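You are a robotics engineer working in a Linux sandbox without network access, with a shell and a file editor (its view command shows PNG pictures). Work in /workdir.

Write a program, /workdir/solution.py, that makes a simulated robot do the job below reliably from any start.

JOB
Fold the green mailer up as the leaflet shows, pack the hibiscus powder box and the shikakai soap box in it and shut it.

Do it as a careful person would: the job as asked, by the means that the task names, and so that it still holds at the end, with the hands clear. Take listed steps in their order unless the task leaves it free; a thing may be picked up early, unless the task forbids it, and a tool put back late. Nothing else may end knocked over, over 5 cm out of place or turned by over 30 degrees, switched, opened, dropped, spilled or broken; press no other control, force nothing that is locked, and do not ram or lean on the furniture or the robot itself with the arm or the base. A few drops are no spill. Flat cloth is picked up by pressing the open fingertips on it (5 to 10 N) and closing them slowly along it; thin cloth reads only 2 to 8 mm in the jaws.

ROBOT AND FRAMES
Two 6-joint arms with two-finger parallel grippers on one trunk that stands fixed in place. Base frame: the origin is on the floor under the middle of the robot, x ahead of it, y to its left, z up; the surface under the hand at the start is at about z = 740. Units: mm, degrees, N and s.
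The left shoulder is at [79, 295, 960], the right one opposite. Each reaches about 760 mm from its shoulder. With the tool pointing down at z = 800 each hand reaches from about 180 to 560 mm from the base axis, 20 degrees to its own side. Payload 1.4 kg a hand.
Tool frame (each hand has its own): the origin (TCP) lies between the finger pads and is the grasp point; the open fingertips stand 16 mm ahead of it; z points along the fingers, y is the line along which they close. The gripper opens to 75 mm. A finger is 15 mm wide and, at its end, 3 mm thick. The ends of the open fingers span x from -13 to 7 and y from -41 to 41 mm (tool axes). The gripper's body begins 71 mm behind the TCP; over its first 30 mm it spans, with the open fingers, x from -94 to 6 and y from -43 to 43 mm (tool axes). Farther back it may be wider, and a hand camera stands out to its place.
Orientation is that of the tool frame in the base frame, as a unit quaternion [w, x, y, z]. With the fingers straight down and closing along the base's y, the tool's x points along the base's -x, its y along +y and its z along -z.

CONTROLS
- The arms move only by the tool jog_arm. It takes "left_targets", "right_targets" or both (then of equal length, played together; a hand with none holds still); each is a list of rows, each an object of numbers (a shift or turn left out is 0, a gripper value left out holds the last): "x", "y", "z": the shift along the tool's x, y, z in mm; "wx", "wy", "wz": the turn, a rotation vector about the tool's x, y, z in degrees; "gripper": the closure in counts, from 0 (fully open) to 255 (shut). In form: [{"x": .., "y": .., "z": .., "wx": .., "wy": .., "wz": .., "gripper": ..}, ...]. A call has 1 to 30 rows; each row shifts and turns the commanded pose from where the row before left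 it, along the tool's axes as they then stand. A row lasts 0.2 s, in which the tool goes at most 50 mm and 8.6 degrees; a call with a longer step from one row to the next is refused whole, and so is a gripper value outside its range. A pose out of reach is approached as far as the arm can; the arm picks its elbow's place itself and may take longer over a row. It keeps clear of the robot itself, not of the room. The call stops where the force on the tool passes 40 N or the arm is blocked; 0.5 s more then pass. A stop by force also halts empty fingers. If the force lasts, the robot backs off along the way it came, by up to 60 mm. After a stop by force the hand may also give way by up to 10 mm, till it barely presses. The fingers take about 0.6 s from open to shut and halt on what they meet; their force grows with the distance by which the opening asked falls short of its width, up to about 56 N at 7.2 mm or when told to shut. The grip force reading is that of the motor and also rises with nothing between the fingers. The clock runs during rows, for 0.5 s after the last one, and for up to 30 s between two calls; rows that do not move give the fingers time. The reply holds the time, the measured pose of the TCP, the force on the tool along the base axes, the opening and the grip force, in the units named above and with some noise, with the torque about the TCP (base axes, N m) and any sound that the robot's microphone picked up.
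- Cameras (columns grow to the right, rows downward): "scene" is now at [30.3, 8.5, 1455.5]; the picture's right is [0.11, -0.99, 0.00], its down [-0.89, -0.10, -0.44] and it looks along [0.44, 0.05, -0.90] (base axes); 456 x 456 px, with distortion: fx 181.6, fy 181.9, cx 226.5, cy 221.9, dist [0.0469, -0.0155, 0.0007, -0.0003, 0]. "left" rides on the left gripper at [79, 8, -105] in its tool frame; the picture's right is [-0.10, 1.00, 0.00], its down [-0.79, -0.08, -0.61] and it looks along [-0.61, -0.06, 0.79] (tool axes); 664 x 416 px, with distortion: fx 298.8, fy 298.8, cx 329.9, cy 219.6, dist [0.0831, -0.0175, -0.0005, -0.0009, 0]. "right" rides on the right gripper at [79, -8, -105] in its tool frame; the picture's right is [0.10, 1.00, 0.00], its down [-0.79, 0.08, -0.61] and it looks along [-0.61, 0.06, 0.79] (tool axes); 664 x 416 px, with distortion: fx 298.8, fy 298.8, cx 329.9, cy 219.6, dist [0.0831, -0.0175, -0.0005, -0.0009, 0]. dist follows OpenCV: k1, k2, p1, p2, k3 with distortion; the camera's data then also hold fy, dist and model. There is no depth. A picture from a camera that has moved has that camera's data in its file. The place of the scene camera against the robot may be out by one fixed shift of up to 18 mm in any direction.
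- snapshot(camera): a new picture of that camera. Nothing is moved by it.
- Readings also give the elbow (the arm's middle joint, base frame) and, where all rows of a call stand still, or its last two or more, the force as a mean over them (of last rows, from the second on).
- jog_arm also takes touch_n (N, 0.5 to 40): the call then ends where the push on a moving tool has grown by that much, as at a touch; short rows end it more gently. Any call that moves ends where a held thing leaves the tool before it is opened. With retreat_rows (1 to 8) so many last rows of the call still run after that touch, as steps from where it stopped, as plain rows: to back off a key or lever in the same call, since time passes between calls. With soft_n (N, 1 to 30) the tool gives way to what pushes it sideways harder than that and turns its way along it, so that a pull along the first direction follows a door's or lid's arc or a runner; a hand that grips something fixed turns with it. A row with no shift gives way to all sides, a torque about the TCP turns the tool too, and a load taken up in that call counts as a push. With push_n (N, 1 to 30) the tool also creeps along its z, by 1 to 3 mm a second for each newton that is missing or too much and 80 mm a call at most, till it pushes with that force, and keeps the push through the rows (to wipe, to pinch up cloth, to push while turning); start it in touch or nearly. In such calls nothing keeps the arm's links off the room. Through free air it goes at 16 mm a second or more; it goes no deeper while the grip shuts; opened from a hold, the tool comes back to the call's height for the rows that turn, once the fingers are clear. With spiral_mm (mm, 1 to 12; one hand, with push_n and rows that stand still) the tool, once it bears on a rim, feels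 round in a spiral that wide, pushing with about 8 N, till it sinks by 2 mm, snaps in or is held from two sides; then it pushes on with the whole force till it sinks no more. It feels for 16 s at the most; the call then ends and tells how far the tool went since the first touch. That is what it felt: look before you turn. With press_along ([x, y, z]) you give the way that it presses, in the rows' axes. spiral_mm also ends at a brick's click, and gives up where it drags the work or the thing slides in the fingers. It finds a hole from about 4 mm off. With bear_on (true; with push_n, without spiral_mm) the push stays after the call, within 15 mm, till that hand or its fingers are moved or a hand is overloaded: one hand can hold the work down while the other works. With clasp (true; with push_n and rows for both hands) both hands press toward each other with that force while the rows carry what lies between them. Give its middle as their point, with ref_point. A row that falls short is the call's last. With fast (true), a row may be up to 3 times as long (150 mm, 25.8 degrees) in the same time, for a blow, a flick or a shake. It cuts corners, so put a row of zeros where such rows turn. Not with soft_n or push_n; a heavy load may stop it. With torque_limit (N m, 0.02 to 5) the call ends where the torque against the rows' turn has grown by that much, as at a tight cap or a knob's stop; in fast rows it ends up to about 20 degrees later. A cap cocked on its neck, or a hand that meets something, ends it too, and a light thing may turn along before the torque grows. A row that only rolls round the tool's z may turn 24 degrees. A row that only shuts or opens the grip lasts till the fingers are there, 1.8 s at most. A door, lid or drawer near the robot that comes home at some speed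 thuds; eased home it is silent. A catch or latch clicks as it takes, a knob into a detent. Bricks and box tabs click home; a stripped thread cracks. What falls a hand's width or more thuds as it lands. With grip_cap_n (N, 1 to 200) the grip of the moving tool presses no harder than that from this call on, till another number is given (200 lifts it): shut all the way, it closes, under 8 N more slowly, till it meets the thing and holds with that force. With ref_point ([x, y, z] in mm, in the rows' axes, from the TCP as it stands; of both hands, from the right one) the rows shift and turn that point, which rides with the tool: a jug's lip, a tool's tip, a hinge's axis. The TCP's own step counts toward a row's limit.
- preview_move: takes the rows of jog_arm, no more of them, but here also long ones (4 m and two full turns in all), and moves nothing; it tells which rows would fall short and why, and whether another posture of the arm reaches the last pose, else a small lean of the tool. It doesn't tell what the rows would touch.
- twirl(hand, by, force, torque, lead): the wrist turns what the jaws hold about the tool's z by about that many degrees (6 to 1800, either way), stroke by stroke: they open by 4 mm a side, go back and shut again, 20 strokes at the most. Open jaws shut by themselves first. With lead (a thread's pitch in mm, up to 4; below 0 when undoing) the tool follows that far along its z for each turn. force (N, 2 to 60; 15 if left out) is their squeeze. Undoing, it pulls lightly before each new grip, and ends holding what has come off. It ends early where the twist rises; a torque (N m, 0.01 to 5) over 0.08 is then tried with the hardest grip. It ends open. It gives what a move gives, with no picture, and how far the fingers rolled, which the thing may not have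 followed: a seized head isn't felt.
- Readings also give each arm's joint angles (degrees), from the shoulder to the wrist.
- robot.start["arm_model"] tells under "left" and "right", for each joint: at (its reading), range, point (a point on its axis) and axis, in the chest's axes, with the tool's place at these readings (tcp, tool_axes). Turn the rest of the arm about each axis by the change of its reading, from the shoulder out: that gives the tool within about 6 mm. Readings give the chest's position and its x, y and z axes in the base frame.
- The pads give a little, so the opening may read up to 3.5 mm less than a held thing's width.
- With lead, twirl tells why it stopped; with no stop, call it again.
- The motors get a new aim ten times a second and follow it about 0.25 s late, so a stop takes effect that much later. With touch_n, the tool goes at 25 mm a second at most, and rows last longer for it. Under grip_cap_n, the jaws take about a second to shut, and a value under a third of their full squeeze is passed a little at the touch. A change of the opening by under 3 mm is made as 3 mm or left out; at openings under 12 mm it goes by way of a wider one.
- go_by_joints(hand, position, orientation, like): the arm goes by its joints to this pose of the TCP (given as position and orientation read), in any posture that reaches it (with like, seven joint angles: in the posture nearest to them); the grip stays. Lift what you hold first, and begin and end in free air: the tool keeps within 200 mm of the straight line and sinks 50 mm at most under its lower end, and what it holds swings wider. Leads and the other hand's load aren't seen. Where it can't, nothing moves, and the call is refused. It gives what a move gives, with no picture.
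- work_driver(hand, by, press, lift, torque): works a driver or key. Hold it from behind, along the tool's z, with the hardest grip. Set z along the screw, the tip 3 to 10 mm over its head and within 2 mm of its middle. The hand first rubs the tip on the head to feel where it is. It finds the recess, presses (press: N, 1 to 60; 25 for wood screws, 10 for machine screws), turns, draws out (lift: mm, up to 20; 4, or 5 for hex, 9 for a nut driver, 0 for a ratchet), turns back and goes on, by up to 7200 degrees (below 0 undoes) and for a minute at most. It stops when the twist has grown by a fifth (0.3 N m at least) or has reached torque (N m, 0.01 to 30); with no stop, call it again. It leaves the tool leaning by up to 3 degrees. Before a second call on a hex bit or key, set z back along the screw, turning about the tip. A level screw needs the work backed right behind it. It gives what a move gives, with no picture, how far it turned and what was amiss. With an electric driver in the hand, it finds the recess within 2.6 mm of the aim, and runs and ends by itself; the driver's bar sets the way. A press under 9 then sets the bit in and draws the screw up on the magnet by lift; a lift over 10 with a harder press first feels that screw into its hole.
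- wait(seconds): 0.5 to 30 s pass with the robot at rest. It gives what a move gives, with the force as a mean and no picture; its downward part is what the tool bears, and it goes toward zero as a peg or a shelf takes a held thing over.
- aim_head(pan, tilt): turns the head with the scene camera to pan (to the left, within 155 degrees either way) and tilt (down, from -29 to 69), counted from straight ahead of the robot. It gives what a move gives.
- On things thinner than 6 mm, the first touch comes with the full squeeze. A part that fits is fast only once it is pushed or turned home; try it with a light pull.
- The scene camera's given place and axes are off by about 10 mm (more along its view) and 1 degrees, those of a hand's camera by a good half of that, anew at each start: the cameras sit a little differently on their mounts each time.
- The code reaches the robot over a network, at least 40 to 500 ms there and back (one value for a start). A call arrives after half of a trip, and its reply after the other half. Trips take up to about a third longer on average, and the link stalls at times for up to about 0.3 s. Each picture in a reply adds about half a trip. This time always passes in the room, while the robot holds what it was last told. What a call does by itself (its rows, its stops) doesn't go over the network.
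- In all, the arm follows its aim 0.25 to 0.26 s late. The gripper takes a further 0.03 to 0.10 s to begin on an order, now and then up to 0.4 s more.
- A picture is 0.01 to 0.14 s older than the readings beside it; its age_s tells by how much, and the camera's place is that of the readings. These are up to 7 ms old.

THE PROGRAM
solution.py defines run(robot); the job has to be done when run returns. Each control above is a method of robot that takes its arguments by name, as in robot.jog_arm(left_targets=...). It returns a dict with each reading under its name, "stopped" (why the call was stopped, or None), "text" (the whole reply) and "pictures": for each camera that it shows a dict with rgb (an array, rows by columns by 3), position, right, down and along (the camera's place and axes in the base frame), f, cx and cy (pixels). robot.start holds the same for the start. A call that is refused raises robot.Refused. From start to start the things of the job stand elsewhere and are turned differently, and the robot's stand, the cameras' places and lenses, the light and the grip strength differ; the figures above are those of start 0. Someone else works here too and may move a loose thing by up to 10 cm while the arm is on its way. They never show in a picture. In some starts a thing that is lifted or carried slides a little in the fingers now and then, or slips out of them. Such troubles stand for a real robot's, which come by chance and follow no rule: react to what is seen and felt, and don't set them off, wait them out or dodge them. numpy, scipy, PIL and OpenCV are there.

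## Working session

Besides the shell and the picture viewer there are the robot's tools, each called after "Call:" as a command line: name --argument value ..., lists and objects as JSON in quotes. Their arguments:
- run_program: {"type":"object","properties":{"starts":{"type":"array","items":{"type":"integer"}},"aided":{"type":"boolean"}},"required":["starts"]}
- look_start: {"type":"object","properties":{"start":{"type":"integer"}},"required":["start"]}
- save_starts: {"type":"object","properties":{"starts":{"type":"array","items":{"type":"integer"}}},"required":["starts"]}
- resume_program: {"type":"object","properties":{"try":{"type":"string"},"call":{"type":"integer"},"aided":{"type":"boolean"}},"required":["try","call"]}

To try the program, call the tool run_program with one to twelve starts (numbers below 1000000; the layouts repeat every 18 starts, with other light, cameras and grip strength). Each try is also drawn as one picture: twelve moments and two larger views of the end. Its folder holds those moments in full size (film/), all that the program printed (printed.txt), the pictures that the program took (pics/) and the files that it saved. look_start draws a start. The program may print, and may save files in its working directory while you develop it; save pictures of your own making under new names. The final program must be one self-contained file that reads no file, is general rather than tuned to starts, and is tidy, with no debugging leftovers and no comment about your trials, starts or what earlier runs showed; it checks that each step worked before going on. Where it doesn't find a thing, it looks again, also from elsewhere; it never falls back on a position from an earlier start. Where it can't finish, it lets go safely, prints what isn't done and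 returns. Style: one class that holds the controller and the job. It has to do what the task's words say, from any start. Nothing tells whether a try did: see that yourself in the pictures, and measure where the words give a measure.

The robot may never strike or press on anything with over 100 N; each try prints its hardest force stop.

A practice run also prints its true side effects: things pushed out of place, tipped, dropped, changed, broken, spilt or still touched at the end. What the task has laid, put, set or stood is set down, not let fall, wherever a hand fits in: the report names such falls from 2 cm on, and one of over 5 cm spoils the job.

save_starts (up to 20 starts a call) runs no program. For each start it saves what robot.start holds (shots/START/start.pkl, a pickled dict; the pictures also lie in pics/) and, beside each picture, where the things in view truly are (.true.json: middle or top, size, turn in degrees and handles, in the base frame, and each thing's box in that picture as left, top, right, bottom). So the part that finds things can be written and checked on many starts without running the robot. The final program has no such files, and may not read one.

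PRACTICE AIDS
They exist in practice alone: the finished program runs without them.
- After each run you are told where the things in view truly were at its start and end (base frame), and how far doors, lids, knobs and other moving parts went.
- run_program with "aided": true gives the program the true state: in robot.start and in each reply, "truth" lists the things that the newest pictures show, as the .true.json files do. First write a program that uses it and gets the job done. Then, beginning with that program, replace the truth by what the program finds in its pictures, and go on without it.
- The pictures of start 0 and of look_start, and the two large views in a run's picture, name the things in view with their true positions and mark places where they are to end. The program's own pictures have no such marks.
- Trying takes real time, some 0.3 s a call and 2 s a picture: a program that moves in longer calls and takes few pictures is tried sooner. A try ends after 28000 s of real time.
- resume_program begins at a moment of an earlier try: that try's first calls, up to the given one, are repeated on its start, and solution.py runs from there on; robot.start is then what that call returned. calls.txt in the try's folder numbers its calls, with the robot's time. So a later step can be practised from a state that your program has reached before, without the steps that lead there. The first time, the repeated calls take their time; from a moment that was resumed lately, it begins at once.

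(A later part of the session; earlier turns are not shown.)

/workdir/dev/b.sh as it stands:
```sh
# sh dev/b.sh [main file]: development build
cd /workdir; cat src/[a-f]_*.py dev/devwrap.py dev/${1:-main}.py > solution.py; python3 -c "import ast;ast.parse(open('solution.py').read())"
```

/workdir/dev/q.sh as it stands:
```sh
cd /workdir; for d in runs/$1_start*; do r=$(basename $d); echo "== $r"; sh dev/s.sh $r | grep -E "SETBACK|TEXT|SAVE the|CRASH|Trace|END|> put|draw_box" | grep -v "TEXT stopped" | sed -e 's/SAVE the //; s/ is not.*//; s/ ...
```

View /tmp/m.png

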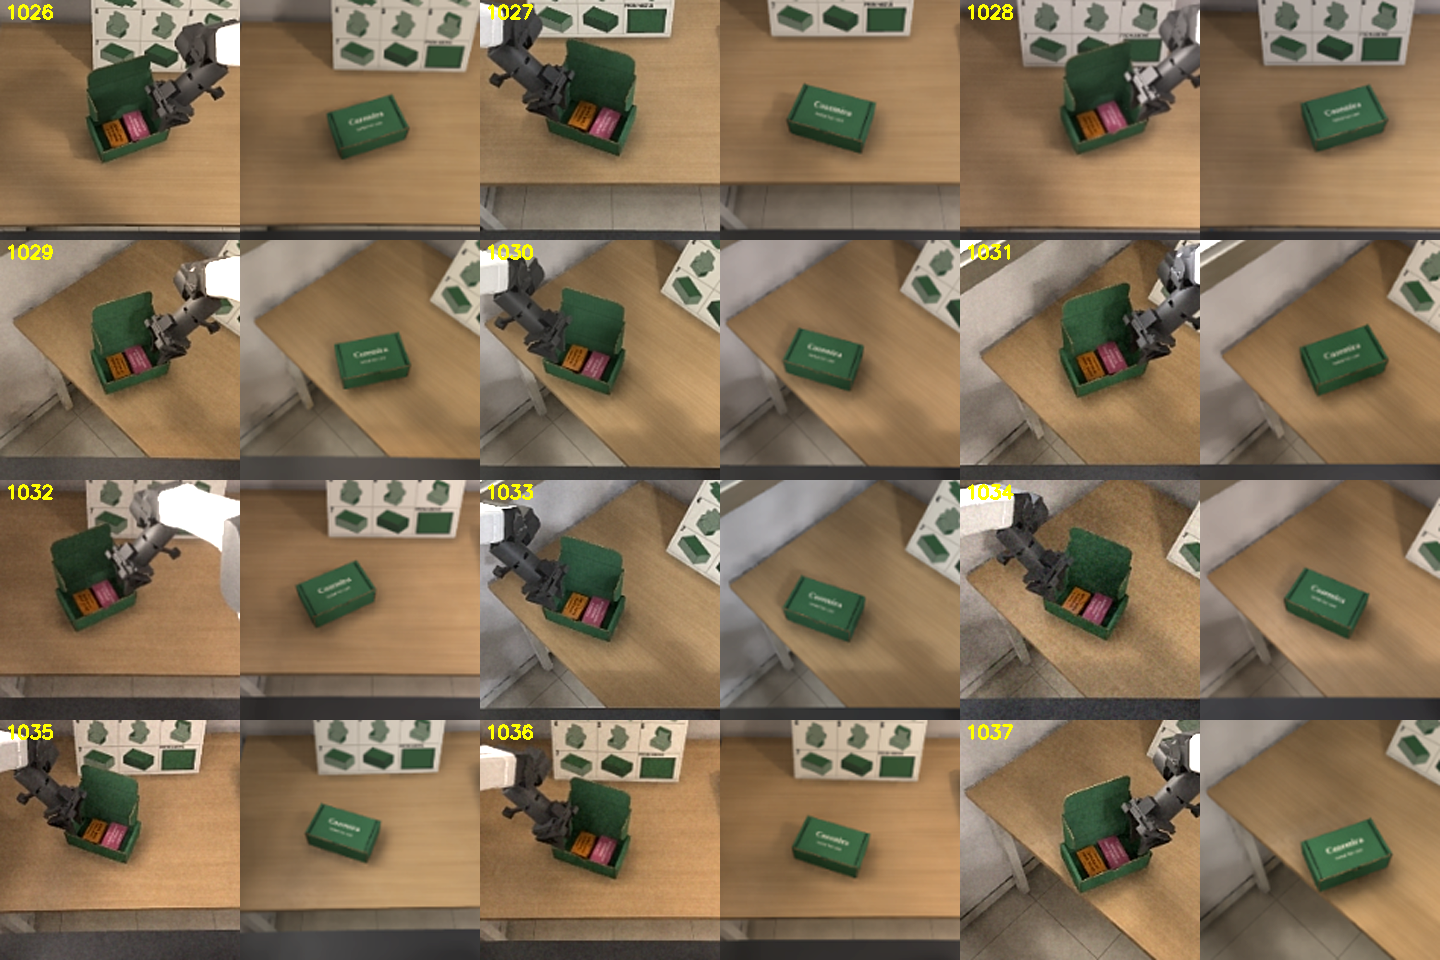

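```bash
cd /workdir; cp solution.py dev/final_113.py; sh dev/b.sh; tail -5 solution.py
```

```text
    try: s.do()
    except Exception: s.log(traceback.format_exc()); print('CRASH',traceback.format_exc()[-300:])
    s.log('END real%.0f'%(time.time()-s.t0),'rss',__import__('resource').getrusage(0).ru_maxrss//1024,'cpu%.0f'%time.process_time())
def run(robot):
    main(robot)
```

Call:
run_program --starts '[1014,1015,1033,1031,1025,1019]' --aided true

```text
start 1014: the program ran to its end; ended at 1975 s after 878 calls; force stops 0; side effects: none; picture: runs/114_start1014/film.png
truly, at the start (base frame, mm): green mailer middle [432.0, -152.0, 741.0], turned 119.0 degrees; hibiscus powder box middle [472.0, 302.0, 749.0], turned 44.0 degrees; green mailer inside top [429.0, -154.0, 743.0], turned 119.0 degrees; shikakai soap box middle [348.0, 223.0, 749.0], turned -91.0 degrees; green mailer right back ear middle [301.0, -94.0, 741.0], turned to 0.0 degrees (shut 90.0, open 0.0); green mailer right outer wall middle [372.0, -43.0, 741.0], turned to -0.0 degrees (shut 90.0, open 0.0); green mailer right wall top middle [355.0, -12.0, 741.0], turned to 0.0 degrees (shut 90.0, open 0.0); green mailer back wall middle [355.0, -195.0, 741.0], turned to -0.0 degrees (shut 90.0, open 0.0); green mailer right inner wall middle [338.0, 18.0, 741.0], turned to 0.0 degrees (shut 90.0, open 0.0); green mailer right lid wing middle [229.0, -145.0, 741.0], turned to 0.0 degrees (shut 90.0, open 0.0); green mailer lid middle [280.0, -237.0, 741.0], turned to -0.0 degrees (shut 90.0, open 0.0); green mailer right front ear middle [453.0, -10.0, 741.0], turned to -0.0 degrees (shut 90.0, open 0.0); green mailer front wall middle [509.0, -110.0, 741.0],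 turned to 0.0 degrees (shut 90.0, open 0.0); green mailer tuck flap middle [207.0, -277.0, 741.0], turned to -0.0 degrees (shut 90.0, open 0.0); green mailer left back ear middle [412.0, -295.0, 741.0], turned to 0.0 degrees (shut 90.0, open 0.0); green mailer left lid wing middle [331.0, -329.0, 741.0], turned to 0.0 degrees (shut 90.0, open 0.0)
truly, at the end (base frame, mm): green mailer left wall top middle [421.0, 113.0, 805.0], turned to 80.9 degrees (shut 90.0, open 0.0); green mailer left outer wall middle [419.0, 116.0, 773.0], turned to 89.6 degrees (shut 90.0, open 0.0); green mailer left inner wall middle [423.0, 110.0, 775.0], turned to 98.4 degrees (shut 90.0, open 0.0); green mailer left lid wing middle [426.0, 106.0, 779.0], turned to 91.1 degrees (shut 90.0, open 0.0); green mailer lid middle [462.0, 33.0, 802.0], turned to 91.2 degrees (shut 90.0, open 0.0); green mailer front wall middle [411.0, 7.0, 773.0], turned to 89.2 degrees (shut 90.0, open 0.0); green mailer tuck flap middle [414.0, 8.0, 772.0], turned to 88.4 degrees (shut 90.0, open 0.0); green mailer right wall top middle [503.0, -47.0, 805.0], turned to 80.6 degrees (shut 90.0, open 0.0); green mailer right lid wing middle [499.0, -39.0, 779.0], turned to 91.2 degrees (shut 90.0, open 0.0); green mailer right outer wall middle [504.0, -50.0, 773.0], turned to 89.6 degrees (shut 90.0, open 0.0); green mailer right inner wall middle [501.0, -44.0, 775.0], turned to 98.6 degrees (shut 90.0, open 0.0); green mailer back wall middle [512.0, 58.0, 773.0], turned to 91.2 degrees (shut 90.0, open 0.0); folded uniform shorts middle [378.0, -617.0, 763.0], turned -90.0 degrees
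truly, parts that move: green mailer right back ear turns from 90 (shut) to 0 (open) degrees: 0 at the start, -14.8 to 143.1 on the way, 89.5 at the end; green mailer right outer wall turns from 90 (shut) to 0 (open) degrees: -0 at the start, -0.1 to 90.5 on the way, 89.6 at the end; green mailer right wall top turns from 90 (shut) to 0 (open) degrees: 0 at the start, -2.2 to 97.9 on the way, 80.6 at the end; green mailer back wall turns from 90 (shut) to 0 (open) degrees: -0 at the start, -0.1 to 92.4 on the way, 91.2 at the end; green mailer right inner wall turns from 90 (shut) to 0 (open) degrees: 0 at the start, 0 to 107.6 on the way, 98.6 at the end; green mailer right lid wing turns from 90 (shut) to 0 (open) degrees: 0 at the start, -0.2 to 152.8 on the way, 91.2 at the end; green mailer lid turns from 90 (shut) to 0 (open) degrees: -0 at the start, -1.8 to 91.2 on the way, 91.2 at the end; green mailer right front ear turns from 90 (shut) to 0 (open) degrees: -0 at the start, -22.3 to 158.8 on the way, 89.5 at the end

start 1015: the program ran to its end; ended at 2401 s after 1133 calls; force stops 0; side effects: none; picture: runs/114_start1015/film.png
truly, at the start (base frame, mm): green mailer middle [287.0, -96.0, 741.0], turned -145.0 degrees; hibiscus powder box middle [584.0, -135.0, 749.0], turned 93.0 degrees; green mailer inside top [289.0, -99.0, 743.0], turned -145.0 degrees; shikakai soap box middle [493.0, 98.0, 749.0], turned -2.0 degrees; green mailer back wall middle [337.0, -168.0, 741.0], turned to -0.0 degrees (shut 90.0, open 0.0); green mailer right back ear middle [243.0, -233.0, 741.0], turned to 0.0 degrees (shut 90.0, open 0.0); green mailer right outer wall middle [184.0, -168.0, 741.0], turned to -0.0 degrees (shut 90.0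, open 0.0); green mailer lid middle [387.0, -239.0, 741.0], turned to -0.0 degrees (shut 90.0, open 0.0); green mailer right lid wing middle [301.0, -299.0, 741.0], turned to 0.0 degrees (shut 90.0, open 0.0); green mailer front wall middle [236.0, -24.0, 741.0], turned to 0.0 degrees (shut 90.0, open 0.0); green mailer left back ear middle [431.0, -101.0, 741.0], turned to 0.0 degrees (shut 90.0, open 0.0); green mailer left outer wall middle [389.0, -24.0, 741.0], turned to -0.0 degrees (shut 90.0, open 0.0); green mailer left lid wing middle [473.0, -178.0, 741.0], turned to 0.0 degrees (shut 90.0, open 0.0); green mailer tuck flap middle [435.0, -306.0, 741.0], turned to -0.0 degrees (shut 90.0, open 0.0); green mailer left wall top middle [417.0, -4.0, 741.0], turned to 0.0 degrees (shut 90.0, open 0.0); green mailer left front ear middle [331.0, 41.0, 741.0], turned to -0.0 degrees (shut 90.0, open 0.0)
truly, at the end (base frame, mm): green mailer left wall top middle [459.0, 126.0, 805.0], turned to 81.0 degrees (shut 90.0, open 0.0); green mailer right wall top middle [402.0, -45.0, 805.0], turned to 80.0 degrees (shut 90.0, open 0.0); green mailer front wall middle [376.0, 58.0, 773.0], turned to 89.3 degrees (shut 90.0, open 0.0); green mailer tuck flap middle [379.0, 57.0, 772.0], turned to 88.3 degrees (shut 90.0, open 0.0); green mailer left lid wing middle [457.0, 116.0, 779.0], turned to 93.3 degrees (shut 90.0, open 0.0); green mailer left outer wall middle [460.0, 129.0, 773.0], turned to 89.6 degrees (shut 90.0, open 0.0); green mailer left inner wall middle [458.0, 122.0, 775.0], turned to 98.2 degrees (shut 90.0, open 0.0); green mailer right outer wall middle [401.0, -48.0, 773.0], turned to 89.6 degrees (shut 90.0, open 0.0); green mailer lid middle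 [431.0, 40.0, 802.0], turned to 91.3 degrees (shut 90.0, open 0.0); green mailer right inner wall middle [403.0, -42.0, 775.0], turned to 99.3 degrees (shut 90.0, open 0.0); green mailer right lid wing middle [405.0, -37.0, 779.0], turned to 91.9 degrees (shut 90.0, open 0.0); mailer leaflet middle [598.0, -427.0, 873.0], turned -134.0 degrees; green mailer back wall middle [483.0, 23.0, 773.0], turned to 91.1 degrees (shut 90.0, open 0.0); uniform shorts middle [122.0, -619.0, 767.0], its own corners (two of the hem, then the upper outer ends) [[149.0, -641.0, 746.0], [159.0, -648.0, 753.0], [91.0, -671.0, 745.0], [43.0, -564.0, 747.0]], the middle of its top edge [8.0, -647.0, 749.0], 34% lying open
truly, parts that move: green mailer back wall turns from 90 (shut) to 0 (open) degrees: -0 at the start, -0.1 to 92.4 on the way, 91.1 at the end; green mailer right back ear turns from 90 (shut) to 0 (open) degrees: 0 at the start, -18.5 to 143.1 on the way, 89.5 at the end; green mailer right outer wall turns from 90 (shut) to 0 (open) degrees: -0 at the start, -0.1 to 90.5 on the way, 89.6 at the end; green mailer lid turns from 90 (shut) to 0 (open) degrees: -0 at the start, -2.1 to 91.3 on the way, 91.3 at the end; green mailer right lid wing turns from 90 (shut) to 0 (open) degrees: 0 at the start, -0.3 to 153.9 on the way, 91.9 at the end; green mailer front wall turns from 90 (shut) to 0 (open) degrees: 0 at the start, 0 to 147 on the way, 89.3 at the end; green mailer left back ear turns from 90 (shut) to 0 (open) degrees: 0 at the start, -18.5 to 145.8 on the way, 89.5 at the end; green mailer left outer wall turns from 90 (shut) to 0 (open) degrees: -0 at the start, -0.4 to 90.4 on the way, 89.6 at the end

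start 1033: the program ran to its end; ended at 2642 s after 1140 calls; force stops 0; side effects: none; picture: runs/114_start1033/film.png
truly, at the start (base frame, mm): green mailer middle [287.0, -96.0, 741.0], turned -145.0 degrees; hibiscus powder box middle [584.0, -135.0, 749.0], turned 93.0 degrees; green mailer inside top [289.0, -99.0, 743.0], turned -145.0 degrees; shikakai soap box middle [493.0, 98.0, 749.0], turned -2.0 degrees; green mailer left front ear middle [331.0, 41.0, 741.0], turned to -0.0 degrees (shut 90.0, open 0.0); green mailer front wall middle [236.0, -24.0, 741.0], turned to 0.0 degrees (shut 90.0, open 0.0); green mailer left outer wall middle [389.0, -24.0, 741.0], turned to -0.0 degrees (shut 90.0, open 0.0); green mailer left wall top middle [417.0, -4.0, 741.0], turned to 0.0 degrees (shut 90.0, open 0.0); green mailer left inner wall middle [445.0, 16.0, 741.0], turned to 0.0 degrees (shut 90.0, open 0.0); green mailer back wall middle [337.0, -168.0, 741.0], turned to -0.0 degrees (shut 90.0, open 0.0); green mailer right back ear middle [243.0, -233.0, 741.0], turned to 0.0 degrees (shut 90.0, open 0.0); green mailer right outer wall middle [184.0, -168.0, 741.0], turned to -0.0 degrees (shut 90.0, open 0.0); green mailer right lid wing middle [301.0, -299.0, 741.0], turned to 0.0 degrees (shut 90.0, open 0.0); green mailer lid middle [387.0, -239.0, 741.0], turned to -0.0 degrees (shut 90.0, open 0.0); green mailer left back ear middle [431.0, -101.0, 741.0], turned to 0.0 degrees (shut 90.0, open 0.0); green mailer left lid wing middle [473.0, -178.0, 741.0], turned to 0.0 degrees (shut 90.0, open 0.0)
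truly, at the end (base frame, mm): green mailer left wall top middle [458.0, 123.0, 805.0], turned to 80.5 degrees (shut 90.0, open 0.0); green mailer right wall top middle [396.0, -46.0, 805.0], turned to 81.4 degrees (shut 90.0, open 0.0); green mailer front wall middle [374.0, 58.0, 773.0], turned to 89.4 degrees (shut 90.0, open 0.0); green mailer tuck flap middle [377.0, 57.0, 772.0], turned to 88.4 degrees (shut 90.0, open 0.0); green mailer left lid wing middle [456.0, 114.0, 779.0], turned to 92.6 degrees (shut 90.0, open 0.0); green mailer left outer wall middle [459.0, 126.0, 773.0], turned to 89.6 degrees (shut 90.0, open 0.0); green mailer left inner wall middle [457.0, 120.0, 775.0], turned to 98.8 degrees (shut 90.0, open 0.0); green mailer right outer wall middle [395.0, -49.0, 773.0], turned to 89.6 degrees (shut 90.0, open 0.0); green mailer right inner wall middle [398.0, -43.0, 775.0], turned to 97.8 degrees (shut 90.0, open 0.0); green mailer lid middle [428.0, 38.0, 802.0], turned to 91.2 degrees (shut 90.0, open 0.0); green mailer right lid wing middle [400.0, -38.0, 779.0], turned to 92.0 degrees (shut 90.0, open 0.0); mailer leaflet middle [598.0, -427.0, 873.0], turned -134.0 degrees; green mailer back wall middle [480.0, 19.0, 773.0], turned to 91.0 degrees (shut 90.0, open 0.0)
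truly, parts that move: green mailer left front ear turns from 90 (shut) to 0 (open) degrees: -0 at the start, -24.1 to 157.5 on the way, 89.5 at the end; green mailer front wall turns from 90 (shut) to 0 (open) degrees: 0 at the start, 0 to 146.7 on the way, 89.4 at the end; green mailer left outer wall turns from 90 (shut) to 0 (open) degrees: -0 at the start, -0.2 to 90.4 on the way, 89.6 at the end; green mailer left wall top turns from 90 (shut) to 0 (open) degrees: 0 at the start, -2.6 to 99.1 on the way, 80.5 at the end; green mailer left inner wall turns from 90 (shut) to 0 (open) degrees: 0 at the start, -0.1 to 110.5 on the way, 98.8 at the end; green mailer back wall turns from 90 (shut) to 0 (open) degrees: -0 at the start, -0.1 to 92.4 on the way, 91 at the end; green mailer right back ear turns from 90 (shut) to 0 (open) degrees: 0 at the start, -13.8 to 144.7 on the way, 89.5 at the end; green mailer right outer wall turns from 90 (shut) to 0 (open) degrees: -0 at the start, -0.3 to 90.5 on the way, 89.6 at the end

start 1031: the program ran to its end; ended at 2469 s after 1062 calls; force stops 0; side effects: none; picture: runs/114_start1031/film.png
truly, at the start (base frame, mm): green mailer middle [382.0, -173.0, 741.0], turned 140.0 degrees; hibiscus powder box middle [564.0, 13.0, 749.0], turned 111.0 degrees; green mailer inside top [379.0, -177.0, 743.0], turned 140.0 degrees; shikakai soap box middle [405.0, 106.0, 749.0], turned -162.0 degrees; green mailer back wall middle [325.0, -241.0, 741.0], turned to -0.0 degrees (shut 90.0, open 0.0); green mailer lid middle [270.0, -307.0, 741.0], turned to -0.0 degrees (shut 90.0, open 0.0); green mailer right back ear middle [238.0, -166.0, 741.0], turned to 0.0 degrees (shut 90.0, open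 0.0); green mailer right lid wing middle [189.0, -240.0, 741.0], turned to 0.0 degrees (shut 90.0, open 0.0); green mailer left back ear middle [415.0, -314.0, 741.0], turned to 0.0 degrees (shut 90.0, open 0.0); green mailer right front ear middle [349.0, -33.0, 741.0], turned to -0.0 degrees (shut 90.0, open 0.0); green mailer left lid wing middle [351.0, -375.0, 741.0], turned to 0.0 degrees (shut 90.0, open 0.0); green mailer tuck flap middle [217.0, -371.0, 741.0], turned to -0.0 degrees (shut 90.0, open 0.0); green mailer right outer wall middle [286.0, -93.0, 741.0], turned to -0.0 degrees (shut 90.0, open 0.0); green mailer right inner wall middle [233.0, -49.0, 741.0], turned to 0.0 degrees (shut 90.0, open 0.0); green mailer left outer wall middle [478.0, -254.0, 741.0], turned to -0.0 degrees (shut 90.0, open 0.0); green mailer right wall top middle [259.0, -71.0, 741.0], turned to 0.0 degrees (shut 90.0, open 0.0)
truly, at the end (base frame, mm): green mailer middle [454.0, -63.0, 741.0], turned -70.0 degrees; green mailer right wall top middle [485.0, -147.0, 805.0], turned to 80.4 degrees (shut 90.0, open 0.0); green mailer front wall middle [401.0, -82.0, 773.0], turned to 89.2 degrees (shut 90.0, open 0.0); green mailer tuck flap middle [403.0, -81.0, 772.0], turned to 88.4 degrees (shut 90.0, open 0.0); green mailer right lid wing middle [483.0, -138.0, 779.0], turned to 92.5 degrees (shut 90.0, open 0.0); green mailer right inner wall middle [484.0, -144.0, 775.0], turned to 98.8 degrees (shut 90.0, open 0.0); green mailer right outer wall middle [487.0, -150.0, 773.0], turned to 89.6 degrees (shut 90.0, open 0.0); green mailer lid middle [454.0, -62.0, 802.0], turned to 91.2 degrees (shut 90.0, open 0.0); green mailer left wall top middle [423.0, 22.0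, 805.0], turned to 80.4 degrees (shut 90.0, open 0.0); green mailer left outer wall middle [421.0, 25.0, 773.0], turned to 89.6 degrees (shut 90.0, open 0.0); green mailer left inner wall middle [424.0, 18.0, 775.0], turned to 98.8 degrees (shut 90.0, open 0.0); green mailer left lid wing middle [427.0, 14.0, 779.0], turned to 91.6 degrees (shut 90.0, open 0.0); mailer leaflet middle [590.0, -424.0, 873.0], turned -135.0 degrees; green mailer back wall middle [506.0, -43.0, 773.0], turned to 91.2 degrees (shut 90.0, open 0.0)
truly, parts that move: green mailer back wall turns from 90 (shut) to 0 (open) degrees: -0 at the start, -0.1 to 92.4 on the way, 91.2 at the end; green mailer lid turns from 90 (shut) to 0 (open) degrees: -0 at the start, -2.3 to 91.2 on the way, 91.2 at the end; green mailer right back ear turns from 90 (shut) to 0 (open) degrees: 0 at the start, -16.2 to 147.9 on the way, 89.5 at the end; green mailer right lid wing turns from 90 (shut) to 0 (open) degrees: 0 at the start, 0 to 156.1 on the way, 92.5 at the end; green mailer left back ear turns from 90 (shut) to 0 (open) degrees: 0 at the start, -16.2 to 143.3 on the way, 89.5 at the end; green mailer right front ear turns from 90 (shut) to 0 (open) degrees: -0 at the start, -27.8 to 161.4 on the way, 89.5 at the end; green mailer left lid wing turns from 90 (shut) to 0 (open) degrees: 0 at the start, -2.3 to 155.4 on the way, 91.6 at the end; green mailer tuck flap turns from 90 (shut) to 0 (open) degrees: -0 at the start, -0 to 140.5 on the way, 88.4 at the end

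start 1025: the program ran to its end; ended at 1920 s after 762 calls; force stops 0; side effects: none; picture: runs/114_start1025/film.png
truly, at the start (base frame, mm): green mailer middle [475.0, -77.0, 741.0], turned 177.0 degrees; hibiscus powder box middle [591.0, 161.0, 749.0], turned 160.0 degrees; green mailer inside top [474.0, -81.0, 743.0], turned 177.0 degrees; shikakai soap box middle [363.0, 224.0, 749.0], turned 93.0 degrees; folded uniform shorts middle [378.0, -617.0, 763.0], turned -90.0 degrees; folded uniform shorts middle [366.0, -626.0, 747.0], turned -91.0 degrees; green mailer right front ear middle [365.0, 16.0, 741.0], turned to -0.0 degrees (shut 90.0, open 0.0); green mailer tuck flap middle [460.0, -334.0, 741.0], turned to -0.0 degrees (shut 90.0, open 0.0); green mailer front wall middle [479.0, 11.0, 741.0], turned to 0.0 degrees (shut 90.0, open 0.0); green mailer right wall top middle [315.0, -68.0, 741.0], turned to 0.0 degrees (shut 90.0, open 0.0); green mailer right outer wall middle [350.0, -70.0, 741.0], turned to -0.0 degrees (shut 90.0, open 0.0); green mailer right lid wing middle [360.0, -246.0, 741.0], turned to 0.0 degrees (shut 90.0, open 0.0); green mailer right inner wall middle [281.0, -66.0, 741.0], turned to 0.0 degrees (shut 90.0, open 0.0); uniform shorts middle [624.0, -551.0, 767.0], its own corners (two of the hem, then the upper outer ends) [[659.0, -547.0, 746.0], [671.0, -545.0, 753.0], [639.0, -610.0, 745.0], [529.0, -568.0, 747.0]], the middle of its top edge [564.0, -651.0, 749.0], 34% lying open; washing tray middle [623.0, -565.0, 762.0], turned -90.0 degrees; green mailer lid middle [465.0, -251.0, 741.0], turned to -0.0 degrees (shut 90.0, open 0.0)
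truly, at the end (base frame, mm): green mailer left wall top middle [439.0, 68.0, 805.0], turned to 81.1 degrees (shut 90.0, open 0.0); green mailer right front ear middle [470.0, -113.0, 772.0], turned to 89.5 degrees (shut 90.0, open 0.0); green mailer left outer wall middle [438.0, 71.0, 773.0], turned to 89.6 degrees (shut 90.0, open 0.0); green mailer right wall top middle [500.0, -102.0, 805.0], turned to 79.3 degrees (shut 90.0, open 0.0); green mailer left inner wall middle [441.0, 64.0, 775.0], turned to 98.2 degrees (shut 90.0, open 0.0); green mailer left lid wing middle [443.0, 59.0, 779.0], turned to 93.6 degrees (shut 90.0, open 0.0); green mailer front wall middle [416.0, -36.0, 773.0], turned to 89.2 degrees (shut 90.0, open 0.0); green mailer tuck flap middle [419.0, -35.0, 772.0], turned to 88.4 degrees (shut 90.0, open 0.0); green mailer right lid wing middle [497.0, -93.0, 779.0], turned to 93.5 degrees (shut 90.0, open 0.0); green mailer right outer wall middle [501.0, -105.0, 773.0], turned to 89.7 degrees (shut 90.0, open 0.0); green mailer right inner wall middle [498.0, -99.0, 775.0], turned to 99.9 degrees (shut 90.0, open 0.0); green mailer lid middle [470.0, -17.0, 802.0], turned to 91.2 degrees (shut 90.0, open 0.0); folded uniform shorts middle [378.0, -617.0, 763.0], turned -90.0 degrees
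truly, parts that move: green mailer right front ear turns from 90 (shut) to 0 (open) degrees: -0 at the start, -21.4 to 163.8 on the way, 89.5 at the end; green mailer tuck flap turns from 90 (shut) to 0 (open) degrees: -0 at the start, -0 to 136.9 on the way, 88.4 at the end; green mailer front wall turns from 90 (shut) to 0 (open) degrees: 0 at the start, 0 to 145.7 on the way, 89.2 at the end; green mailer right wall top turns from 90 (shut) to 0 (open) degrees: 0 at the start, -2.4 to 89.5 on the way, 79.3 at the end; green mailer right outer wall turns from 90 (shut) to 0 (open) degrees: -0 at the start, -0.3 to 90.6 on the way, 89.7 at the end; green mailer right lid wing turns from 90 (shut) to 0 (open) degrees: 0 at the start, 0 to 156.7 on the way, 93.5 at the end; green mailer right inner wall turns from 90 (shut) to 0 (open) degrees: 0 at the start, 0 to 112 on the way, 99.9 at the end; green mailer lid turns from 90 (shut) to 0 (open) degrees: -0 at the start, -1.9 to 91.3 on the way, 91.2 at the end

start 1019: the program ran to its end; ended at 2131 s after 944 calls; force stops 0; side effects: none; picture: runs/114_start1019/film.png
truly, at the start (base frame, mm): green mailer middle [461.0, -266.0, 741.0], turned 95.0 degrees; hibiscus powder box middle [598.0, 135.0, 749.0], turned -169.0 degrees; green mailer inside top [457.0, -267.0, 743.0], turned 95.0 degrees; shikakai soap box middle [588.0, -36.0, 749.0], turned -136.0 degrees; green mailer back wall middle [373.0, -274.0, 741.0], turned to -0.0 degrees (shut 90.0, open 0.0); green mailer lid middle [287.0, -281.0, 741.0], turned to -0.0 degrees (shut 90.0, open 0.0); green mailer left lid wing middle [295.0, -386.0, 741.0], turned to 0.0 degrees (shut 90.0, open 0.0); green mailer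 left back ear middle [384.0, -388.0, 741.0], turned to 0.0 degrees (shut 90.0, open 0.0); green mailer right lid wing middle [278.0, -176.0, 741.0], turned to 0.0 degrees (shut 90.0, open 0.0); green mailer right back ear middle [365.0, -159.0, 741.0], turned to 0.0 degrees (shut 90.0, open 0.0); green mailer tuck flap middle [204.0, -287.0, 741.0], turned to 0.0 degrees (shut 90.0, open 0.0); green mailer left outer wall middle [471.0, -391.0, 741.0], turned to -0.0 degrees (shut 90.0, open 0.0); green mailer right outer wall middle [450.0, -142.0, 741.0], turned to -0.0 degrees (shut 90.0, open 0.0); green mailer left wall top middle [474.0, -426.0, 741.0], turned to 0.0 degrees (shut 90.0, open 0.0); green mailer right wall top middle [448.0, -107.0, 741.0], turned to 0.0 degrees (shut 90.0, open 0.0); green mailer front wall middle [548.0, -259.0, 741.0], turned to 0.0 degrees (shut 90.0, open 0.0)
truly, at the end (base frame, mm): green mailer right front ear middle [455.0, -138.0, 772.0], turned to 89.5 degrees (shut 90.0, open 0.0); green mailer right wall top middle [485.0, -128.0, 805.0], turned to 81.1 degrees (shut 90.0, open 0.0); green mailer left wall top middle [427.0, 43.0, 805.0], turned to 81.1 degrees (shut 90.0, open 0.0); green mailer front wall middle [402.0, -60.0, 773.0], turned to 89.2 degrees (shut 90.0, open 0.0); green mailer tuck flap middle [405.0, -59.0, 772.0], turned to 88.4 degrees (shut 90.0, open 0.0); folded uniform shorts middle [43.0, -492.0, 763.0], turned -135.0 degrees; green mailer right lid wing middle [483.0, -118.0, 779.0], turned to 93.1 degrees (shut 90.0, open 0.0); green mailer right outer wall middle [486.0, -131.0, 773.0], turned to 89.6 degrees (shut 90.0, open 0.0); green mailer right inner wall middle [484.0, -124.0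, 775.0], turned to 98.1 degrees (shut 90.0, open 0.0); green mailer left outer wall middle [426.0, 46.0, 773.0], turned to 89.6 degrees (shut 90.0, open 0.0); green mailer lid middle [456.0, -42.0, 802.0], turned to 91.2 degrees (shut 90.0, open 0.0); folded uniform shorts middle [27.0, -489.0, 747.0], turned -136.0 degrees; green mailer left inner wall middle [428.0, 40.0, 775.0], turned to 98.2 degrees (shut 90.0, open 0.0); green mailer left lid wing middle [431.0, 35.0, 779.0], turned to 92.1 degrees (shut 90.0, open 0.0); uniform shorts middle [263.0, -619.0, 767.0], its own corners (two of the hem, then the upper outer ends) [[290.0, -641.0, 746.0], [301.0, -648.0, 753.0], [232.0, -671.0, 745.0], [184.0, -564.0, 747.0]], the middle of its top edge [150.0, -647.0, 749.0], 34% lying open; washing tray middle [253.0, -628.0, 762.0], turned -135.0 degrees
truly, parts that move: green mailer back wall turns from 90 (shut) to 0 (open) degrees: -0 at the start, -0.1 to 92.4 on the way, 91.2 at the end; green mailer lid turns from 90 (shut) to 0 (open) degrees: -0 at the start, -1.7 to 91.2 on the way, 91.2 at the end; green mailer left lid wing turns from 90 (shut) to 0 (open) degrees: 0 at the start, -0.2 to 154.7 on the way, 92.1 at the end; green mailer left back ear turns from 90 (shut) to 0 (open) degrees: 0 at the start, -17.9 to 147.2 on the way, 89.5 at the end; green mailer right lid wing turns from 90 (shut) to 0 (open) degrees: 0 at the start, 0 to 155.9 on the way, 93.1 at the end; green mailer right back ear turns from 90 (shut) to 0 (open) degrees: 0 at the start, -17.9 to 146.3 on the way, 89.5 at the end; green mailer tuck flap turns from 90 (shut) to 0 (open) degrees: 0 at the start, 0 to 138.8 on the way, 88.4 at the end; green mailer left outer wall turns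 from 90 (shut) to 0 (open) degrees: -0 at the start, -0.1 to 90.4 on the way, 89.6 at the end
```

```bash
cd /workdir; cp dev/final_113.py solution.py; sh dev/q.sh 114; cat dev/s.sh; echo; grep -h "force on the tool\|stopped" runs/1[01]?_start*/trace*.txt 2>/dev/null | cut -c1-150 | head -20; ls runs/114_start1033 | head -30
```

```text
== 114_start1014
40 front wall;52 > put left shikakai 340,320,0;163 lid;207 back wall;276 right ears;328 left ears;367 right side;471 left side;485 > put left hibiscus 500,300,20;577 hibiscus;624 shikakai;657 right wing;721 left wing;785 lid;854 SETBACK stopped in row 3 (left hand): the held thing left the tool;878 END real1333 rss 317 cpu160;
== 114_start1015
40 front wall;44 > draw_box hibiscus;66 > put right hibiscus 620,-140,40;86 SETBACK stopped in row 4 (left hand): the held thing left the tool;108 > put left shikakai 580,200,40;148 > put right hibiscus 340,-400,-40;414 TEXT right hand out of reach, approached as far as the arm can: row 1 (row 1: the arm can't take that pose;438 lid;482 back wall;496 > put left shikakai 540,220,60;569 right ears;625 left ears;680 right side;772 left side;858 hibiscus;888 shikakai;917 right wing;977 left wing;1042 lid;1133 END real1542 rss 317 cpu203;
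== 114_start1019
40 front wall;53 > put right shikakai 700,-160,20;72 > put right shikakai 480,60,20;103 > put left shikakai 700,200,0;202 lid;246 back wall;261 > put left hibiscus 580,160,0;321 right ears;375 left ears;390 > put left hibiscus 660,80,-40;434 right side;525 left side;611 hibiscus;631 > put left hibiscus 260,-180,-80;666 shikakai;686 > put left shikakai 260,-180,-80;720 right wing;780 left wing;848 lid;890 TEXT left hand out of reach, approached as far as the arm can: row 18 (row 18: the arm would meet the othe;890 SETBACK a move fell short;944 END real1370 rss 317 cpu151;
== 114_start1025
40 front wall;99 lid;127 back wall;143 > put left hibiscus 620,240,0;161 > put left shikakai 520,320,-20;223 right ears;273 left ears;325 right side;417 left side;502 hibiscus;547 shikakai;577 right wing;625 left wing;671 lid;762 END real1275 rss 317 cpu127;
== 114_start1031
40 front wall;53 > put left hibiscus 640,-20,-20;72 > put left shikakai 520,120,60;122 > put right shikakai 620,-140,20;289 TEXT right hand out of reach, approached as far as the arm can: row 1 (row 1: the arm can't take that pose;312 lid;356 back wall;374 > put right shikakai 700,-140,20;429 right ears;481 left ears;535 right side;636 left side;720 hibiscus;739 > put left hibiscus 460,140,40;776 shikakai;811 > put right shikakai 440,140,0;848 right wing;910 left wing;971 lid;1062 END real1530 rss 316 cpu183;
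== 114_start1033
40 front wall;44 > draw_box hibiscus;67 > put right hibiscus 620,-140,40;87 > put left shikakai 580,200,40;434 TEXT right hand out of reach, approached as far as the arm can: row 1 (row 1: the arm can't take that pose;458 lid;502 back wall;517 > put right hibiscus 320,-420,-40;572 right ears;626 left ears;683 right side;775 left side;860 hibiscus;892 shikakai;927 right wing;989 left wing;1050 lid;1140 END real1590 rss 318 cpu210;
# sh dev/s.sh run_startK [from] [to]: summary ; with F=1 all lines
cd /workdir; awk -v a=${2:-0} -v b=${3:-99999} '$1>=a && $1<=b || !($1 ~ /^[0-9]+$/)' runs/$1/trace.txt | { [ -n "$F" ] && cat || grep -v '^[0-9]* [lr] n'; } | grep -v "TEXT stops so far: [0-9]*\(, the hardest at [0-9]* N\)\?$" | sed -e 's/ oR=90 tR=82 iR=98 beR=90 feR=90/ [R]/; s/ oL=90 tL=82 iL=98 beL=90 feL=90/ [L]/; s/front=/f=/; s/back=/b=/' | cut -c1-${W:-170}

619 TEXT stopped in row 7 (left hand): the held thing left the tool; the commanded pose is now the measured one
619 SETBACK stopped in row 7 (left hand): the held thing left the tool; the commanded pose is now the measured one
619 l n7 g168,0,3 e-1,5,2 F0,-1,-0 op43.4/0 mv9.2,9.0,0.8 lift3,1 oR=-4 wR=-2  stopped in row 7 (left hand): the held thing left the tool; the command
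843 TEXT stopped in row 6 (left hand): the held thing left the tool; the commanded pose is now the measured one
843 SETBACK stopped in row 6 (left hand): the held thing left the tool; the commanded pose is now the measured one
601 TEXT stopped in row 4 (left hand): the held thing left the tool; the commanded pose is now the measured one
601 SETBACK stopped in row 4 (left hand): the held thing left the tool; the commanded pose is now the measured one
601 l n4 g-398,-127,60 e1,1,-0 F1,-3,1 op14.8/0 mv-8.3,3.2,-0.1   stopped in row 4 (left hand): the held thing left the tool; the commanded pose is no
771 TEXT stopped in row 1 (right hand): the held thing left the tool; the commanded pose is now the measured one
771 SETBACK stopped in row 1 (right hand): the held thing left the tool; the commanded pose is now the measured one
779 TEXT stopped in row 8 (right hand): the held thing left the tool; the commanded pose is now the measured one
779 SETBACK stopped in row 8 (right hand): the held thing left the tool; the commanded pose is now the measured one
574 TEXT stopped in row 9 (right hand): the held thing left the tool; the commanded pose is now the measured one
574 SETBACK stopped in row 9 (right hand): the held thing left the tool; the commanded pose is now the measured one
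574 r n15 g65,3,27 e-4,1,14 F0,0,1 op40.6/0 mv9.0,0.5,-0.6 lift2,1 beR=90 feR=92 tR=95  stopped in row 9 (right hand): the held thing left the tool; t
988 TEXT stopped in row 8 (left hand): the held thing left the tool; the commanded pose is now the measured one
988 SETBACK stopped in row 8 (left hand): the held thing left the tool; the commanded pose is now the measured one
476 TEXT stopped in row 8 (left hand): the force on the tool passed its limit at 40 N (the readings are from after the stop); the commanded pose is no
476 SETBACK stopped in row 8 (left hand): the force on the tool passed its limit at 40 N (the readings are from after the stop); the commanded pose is
476 l n9 g199,-5,1 e29,-0,1 F1,1,0 op30.0/0 mv8.7,-13.5,0.1 lift3,1   stopped in row 8 (left hand): the force on the tool passed its limit at 40 N (th
calls.txt
film
film.png
pics
printed.txt
solution.py
state_1004.pkl
state_1050.pkl
state_1064.pkl
state_40.pkl
state_418.pkl
state_458.pkl
state_474.pkl
state_502.pkl
state_536.pkl
state_572.pkl
state_588.pkl
state_626.pkl
state_643.pkl
state_683.pkl
state_697.pkl
state_775.pkl
state_790.pkl
state_860.pkl
state_861.pkl
state_892.pkl
state_893.pkl
state_927.pkl
state_943.pkl
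state_989.pkl
```

```bash
cd /workdir; for r in 113_start1033 112_start1015 112_start1014; do echo $r; grep go_by runs/$r/calls.txt | tr '\n' ';'; echo; done; W=130 sh dev/s.sh 114_start1033 86 440
```

```text
113_start1033
279 536.7 s go_by_joints;280 537.7 s go_by_joints;368 772.3 s go_by_joints;382 799.1 s go_by_joints;383 800.1 s go_by_joints;384 801.1 s go_by_joints;572 1320.6 s go_by_joints;573 1321.6 s go_by_joints;1097 2597.0 s go_by_joints;1098 2598.1 s go_by_joints;
112_start1015
275 454.5 s go_by_joints;276 455.3 s go_by_joints;409 744.6 s go_by_joints;453 821.7 s go_by_joints;454 822.5 s go_by_joints;455 823.3 s go_by_joints;1046 2209.3 s go_by_joints;1135 2414.9 s go_by_joints;1136 2415.7 s go_by_joints;1137 2416.5 s go_by_joints;
112_start1014
205 436.5 s go_by_joints;206 437.3 s go_by_joints;207 438.1 s go_by_joints;626 1480.2 s go_by_joints;903 2071.0 s go_by_joints;905 2075.4 s go_by_joints;906 2076.2 s go_by_joints;
87 > put left shikakai soap box 580,200,40
94 COURSE 297,-97,-145 -> 340,-80,8 cost 0 togo 167
94 > drag
103 GLANCE 270,-42,-125 mv7.3,-9.0,0.2
103 COURSE 270,-42,-125 -> 340,-80,8 cost 0 togo 134
103 > drag
112 GLANCE 335,28,-96 mv2.5,-12.5,0.2
112 COURSE 335,28,-96 -> 340,-80,8 cost 0 togo 107
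112 > drag
123 GLANCE 294,-12,-89 mv1.3,-12.2,0.8
123 COURSE 294,-12,-89 -> 340,-80,8 cost 0 togo 97
123 > park shikakai soap box
125 BOX shik 582,198,39 true 567,197,749,40,0
126 COURSE 294,-12,-89 -> 340,-80,8 cost 0 togo 97
126 > drag
137 GLANCE 320,-40,-79 mv-0.9,-11.7,0.1
137 COURSE 320,-40,-79 -> 340,-80,8 cost 0 togo 85
137 > drag
147 GLANCE 289,-76,-69 mv-3.4,-10.6,0.7
147 COURSE 289,-76,-69 -> 340,-80,8 cost 0 togo 74
147 > drag
157 GLANCE 359,-103,-52 mv-7.5,-9.3,0.6
157 COURSE 359,-103,-52 -> 340,-80,8 cost 0 togo 60
157 > drag
168 GLANCE 330,-115,-42 mv-8.2,-8.1,0.0
168 COURSE 330,-115,-42 -> 340,-80,8 cost 0 togo 50
168 > drag
179 GLANCE 319,-103,-38 mv-8.1,-7.8,0.4
179 COURSE 319,-103,-38 -> 340,-80,8 cost 0 togo 47
179 > drag
190 GLANCE 320,-74,-35 mv-7.7,-7.6,0.1
190 COURSE 320,-74,-35 -> 340,-80,8 cost 0 togo 43
190 > drag
201 GLANCE 321,-64,-32 mv-8.7,-7.3,0.1
201 COURSE 321,-64,-32 -> 340,-80,8 cost 0 togo 39
201 > drag
212 GLANCE 321,-77,-32 mv-8.7,-6.7,-0.0
212 COURSE 321,-77,-32 -> 340,-80,8 cost 0 togo 39
212 > drag
223 GLANCE 321,-67,-31 mv-8.8,-7.3,0.7
223 COURSE 321,-67,-31 -> 340,-80,8 cost 0 togo 38
223 > drag
234 GLANCE 322,-78,-31 mv-8.6,-6.3,0.6
234 COURSE 322,-78,-31 -> 340,-80,8 cost 0 togo 38
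234 > drag
243 GLANCE 322,-88,-31 mv-8.2,-6.9,0.6
243 COURSE 322,-88,-31 -> 340,-80,8 cost 0 togo 38
243 > drag
254 GLANCE 321,-85,-29 mv-8.9,-6.6,0.3
254 COURSE 321,-85,-29 -> 340,-80,8 cost 0 togo 36
254 > drag
265 GLANCE 322,-79,-28 mv-8.6,-6.6,0.2
265 > recover
271 LOOK 0.88 3s 323,-81,-28 mv-10.8,-6.2,-0.1 
272 COURSE 323,-81,-28 -> 340,-80,8 cost 0 togo 36
272 > drag
283 GLANCE 323,-93,-28 mv-9.6,-6.0,0.1
283 COURSE 323,-93,-28 -> 340,-80,8 cost 0 togo 36
283 > drag
293 GLANCE 321,-89,-27 mv-8.9,-6.7,0.4
293 COURSE 321,-89,-27 -> 340,-80,8 cost 0 togo 35
293 > drag
302 GLANCE 321,-82,-26 mv-8.7,-6.1,0.7
302 COURSE 321,-82,-26 -> 340,-80,8 cost 0 togo 33
302 > drag
312 GLANCE 322,-90,-26 mv-9.5,-5.9,0.6
312 COURSE 322,-90,-26 -> 340,-80,8 cost 0 togo 34
312 > drag
323 GLANCE 318,-84,-25 mv-9.6,-6.3,0.6
323 COURSE 318,-84,-25 -> 340,-80,8 cost 0 togo 41
323 > drag
334 GLANCE 329,-80,-21 mv-9.4,-5.3,0.5
334 COURSE 329,-80,-21 -> 340,-80,8 cost 0 togo 32
334 > drag
343 GLANCE 351,-45,-10 mv-10.6,-3.5,0.7
343 COURSE 351,-45,-10 -> 340,-80,8 cost 0 togo 21
343 > drag
352 GLANCE 348,-43,-8 mv-10.9,-3.0,0.8
352 COURSE 348,-43,-8 -> 340,-80,8 cost 0 togo 18
352 > drag
363 GLANCE 360,-44,-5 mv-10.6,-2.6,0.2
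363 COURSE 360,-44,-5 -> 340,-80,8 cost 0 togo 17
363 > drag
374 GLANCE 355,-44,-3 mv-11.2,-1.7,0.1
374 COURSE 355,-44,-3 -> 360,-60,8 cost 0 togo 15
374 > drag
385 GLANCE 349,-47,-2 mv-11.5,-1.4,0.6
385 COURSE 349,-47,-2 -> 360,-60,8 cost 0 togo 14
385 > drag
396 GLANCE 361,-55,-0 mv-11.4,-1.5,0.1
396 COURSE 361,-55,-0 -> 340,-80,8 cost 0 togo 11
396 > drag
407 GLANCE 350,-63,1 mv-11.2,-1.7,0.2
407 COURSE 350,-63,1 -> 340,-80,8 cost 0 togo 8
407 > drag
418 GLANCE 343,-66,2 mv-11.2,-0.6,0.8
418 PREP front wall is  343,-66,2 1 right leeway 8 156s
418 SAVE prepared t764 real489
422 LOOK 0.88 4s 343,-67,3 mv-11.1,0.4,0.4 
422 > pry front
434 TEXT right hand out of reach, approached as far as the arm can: row 1 (row 1: the arm can't take that pose from this posture; 
439 LOOK 0.85 3s 344,-68,3 mv-11.9,-0.2,0.3 f=9
439 > take_edge front
```

```bash
cd /workdir; W=150 F=1 sh dev/s.sh 114_start1019 875 944 | grep -v "^[0-9]* . n[0-9]* g.*zzz" | head -70
```

```text
875 r n12 g-42,-57,36 e0,-1,-3 F-1,1,15 op2.1/58 mv-1.0,1.6,0.6   
876 l n16 fly 317,78,1009 e3 mv-1.0,1.6,0.6   
878 l n21 fly 361,-72,1008 e3 mv-1.0,1.6,0.6   
879 LOOK 0.81 7s 455,-43,291 mv1.4,1.0,0.5 f=90 b=90 oR=91 tR=82 iR=98 beR=90 feR=90 wR=94 oL=89 tL=82 iL=98 beL=90 feL=90 wL=93
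879 > crease_flap tuck
880 l n16 g101,56,253 e-2,-1,-5 F-2,1,0 op36.0/0 mv1.4,1.0,0.5   
881 l n1 g80,56,233 e-1,0,2 F0,-1,-0 op36.0/0 mv1.4,1.0,0.5   
882 l n1 g80,56,233 e-0,0,0 F-2,1,2 op36.0/0 mv1.4,1.0,0.5   
883 l n4 g57,56,210 e1,-1,-2 F2,-2,-1 op36.0/0 mv1.4,1.0,0.5   
884 l n4 g57,56,210 e0,-1,-1 F1,-0,-0 op2.0/58 mv1.4,1.0,0.5   
885 l n21 g57,22,183 e2,2,-3 F2,-1,6 op2.0/58 mv1.4,1.0,0.5 tuck=78  
887 l n13 g91,9,225 e-3,0,-1 F-2,1,-1 op36.0/0 mv1.4,1.0,0.5 tuck=44  
888 l n11 fly 444,-13,1017 e1 mv1.4,1.0,0.5   
890 TEXT left hand out of reach, approached as far as the arm can: row 18 (row 18: the arm would meet the other arm; short by 10.0 mm and 4.0 degrees)
890 SETBACK a move fell short
890 l n21 fly 291,-105,1060 e0 mv1.4,1.0,0.5   
890 > recover
891 l n12 fly 237,283,1037 e3 mv1.4,1.0,0.5   
892 r n13 fly 432,-129,831 e6 mv1.4,1.0,0.5   
893 r n17 fly 239,-282,1036 e4 mv1.4,1.0,0.5   
896 l n10 fly 290,-71,1006 e2 mv1.4,1.0,0.5   
898 r n5 fly 387,-226,975 e2 mv1.4,1.0,0.5   
899 LOOK 0.80 3s 454,-42,291 mv0.5,1.5,0.3 f=90 b=89 tuck=45 oR=89 tR=82 iR=98 beR=90 feR=90 wR=93 [L] wL=92
900 PREP lid is not shu 454,-42,291 -1 left leeway 14 1s
900 SAVE prepared t2016 real1316
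901 l n11 fly 238,283,1035 e3 mv0.5,1.5,0.3   
902 r n5 fly 238,-283,1035 e3 mv0.5,1.5,0.3   
902 > squeeze_flap tuck
903 l n12 g20,52,255 e1,1,1 F6,-4,-3 op41.6/0 mv0.5,1.5,0.3   
905 l n1 g20,52,226 e1,0,-7 F-4,4,2 op41.6/0 mv0.5,1.5,0.3   
906 l n1 g20,52,226 e0,1,1 F3,-2,-2 op41.6/0 mv0.5,1.5,0.3   
907 l n1 g20,52,226 e0,1,1 F-2,2,1 op41.6/0 mv0.5,1.5,0.3   
908 l n1 g20,52,226 e-1,-0,1 F-1,1,1 op41.6/0 mv0.5,1.5,0.3   
909 l n18 g20,38,180 e6,-8,-5 F-2,3,4 op67.6/1 mv0.5,1.5,0.3 b=91 lid=13 tuck=74  
910 l n7 g20,41,154 e6,-13,-6 F-3,3,4 op42.0/1 mv0.5,1.5,-0.7 lid=5 tuck=122  
911 l n4 g20,45,146 e6,-11,-0 F-3,2,4 op34.0/1 mv0.9,0.6,-0.7 tuck=133  
912 l n2 g20,45,151 e6,-12,-5 F-1,1,2 op31.2/2 mv0.9,0.6,-0.7 tuck=135  
913 l n2 g20,35,149 e5,-12,-7 F-1,1,4 op31.2/1 mv0.9,0.6,-0.7 lid=10  
914 l n3 g20,26,146 e5,-8,-6 F-4,5,3 op31.4/2 mv0.9,0.6,-0.7 lid=14 tuck=138  
915 l n3 g20,17,141 e5,-6,-6 F-3,3,2 op31.4/2 mv0.9,0.6,-0.7 lid=19  
916 l n3 g20,8,136 e5,-6,-6 F-2,1,2 op31.4/2 mv0.9,0.6,-0.7 lid=25  
917 l n3 g20,0,130 e5,-5,-7 F-1,2,2 op31.4/3 mv0.9,0.6,-0.7 lid=32  
918 l n3 g20,-7,123 e5,-5,-5 F1,2,2 op31.4/2 mv0.9,0.6,-0.7 lid=38  
919 l n3 g20,-13,116 e5,-4,-5 F2,-0,2 op31.4/2 mv1.3,-0.3,-0.7 lid=44  
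920 l n3 g20,-19,107 e5,-4,-5 F4,0,4 op31.4/2 mv1.3,-0.3,-0.7 lid=51  
921 l n3 g20,-23,98 e6,-3,-5 F1,1,2 op31.4/3 mv0.3,-0.7,0.3 lid=58  
922 l n3 g20,-26,89 e7,-0,-5 F-1,-0,3 op31.4/2 mv-0.0,0.2,0.3 lid=65  
923 r n17 g-45,13,150 e-1,-1,2 F0,1,0 op0.0/43 mv-0.0,0.2,0.3   
924 r n2 g-45,-6,108 e-2,-1,-4 F-1,5,-0 op0.0/44 mv-0.0,0.2,0.3   
925 r n1 g-45,-6,108 e0,-1,-1 F1,-4,-0 op0.0/43 mv-0.0,0.2,0.3   
926 r n1 g-45,-6,108 e1,1,2 F-0,2,-2 op0.0/43 mv-0.0,0.2,0.3   
927 r n1 g-45,-6,108 e0,1,2 F-0,5,-1 op0.0/43 mv-0.0,0.2,0.3   
928 r n8 g-45,-12,95 e0,6,3 F-0,3,2 op0.0/43 mv-0.0,0.2,0.3   
929 l n22 g55,-50,139 e-1,-2,2 F0,-1,-1 op41.3/0 mv-0.2,3.4,2.3 tuck=105  
930 r n13 g-45,-18,64 e-1,3,3 F-0,1,8 op0.0/42 mv-0.7,2.1,2.3 lid=91 tuck=88  
931 r n8 g-46,-15,64 e-0,-2,2 F1,-0,13 op0.0/43 mv-0.7,2.1,2.3   
932 l n16 fly 237,286,1032 e3 mv-0.7,2.1,2.3   
935 r n38 g-46,-16,80 e1,-1,-2 F0,-1,-0 op0.0/43 mv-0.7,2.1,2.3   
936 r n3 g-45,-17,138 e1,1,-1 F0,-1,0 op0.0/43 mv-0.7,2.1,2.3   
937 l n17 fly 485,30,943 e2 mv-0.7,2.1,2.3   
939 r n5 fly 613,-116,951 e1 mv-0.7,2.1,2.3   
940 LOOK 0.85 4s 454,-45,288 mv2.4,3.0,-0.7 f=90 b=91 lid=90 tuck=89 oR=91 tR=82 iR=98 beR=90 feR=90 wR=93 [L] wL=92
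940 > recover
941 l n17 fly 237,283,1035 e2 mv2.4,3.0,-0.7   
942 r n15 fly 237,-283,1036 e2 mv2.4,3.0,-0.7   
944 END real1370 rss 317 cpu151
```

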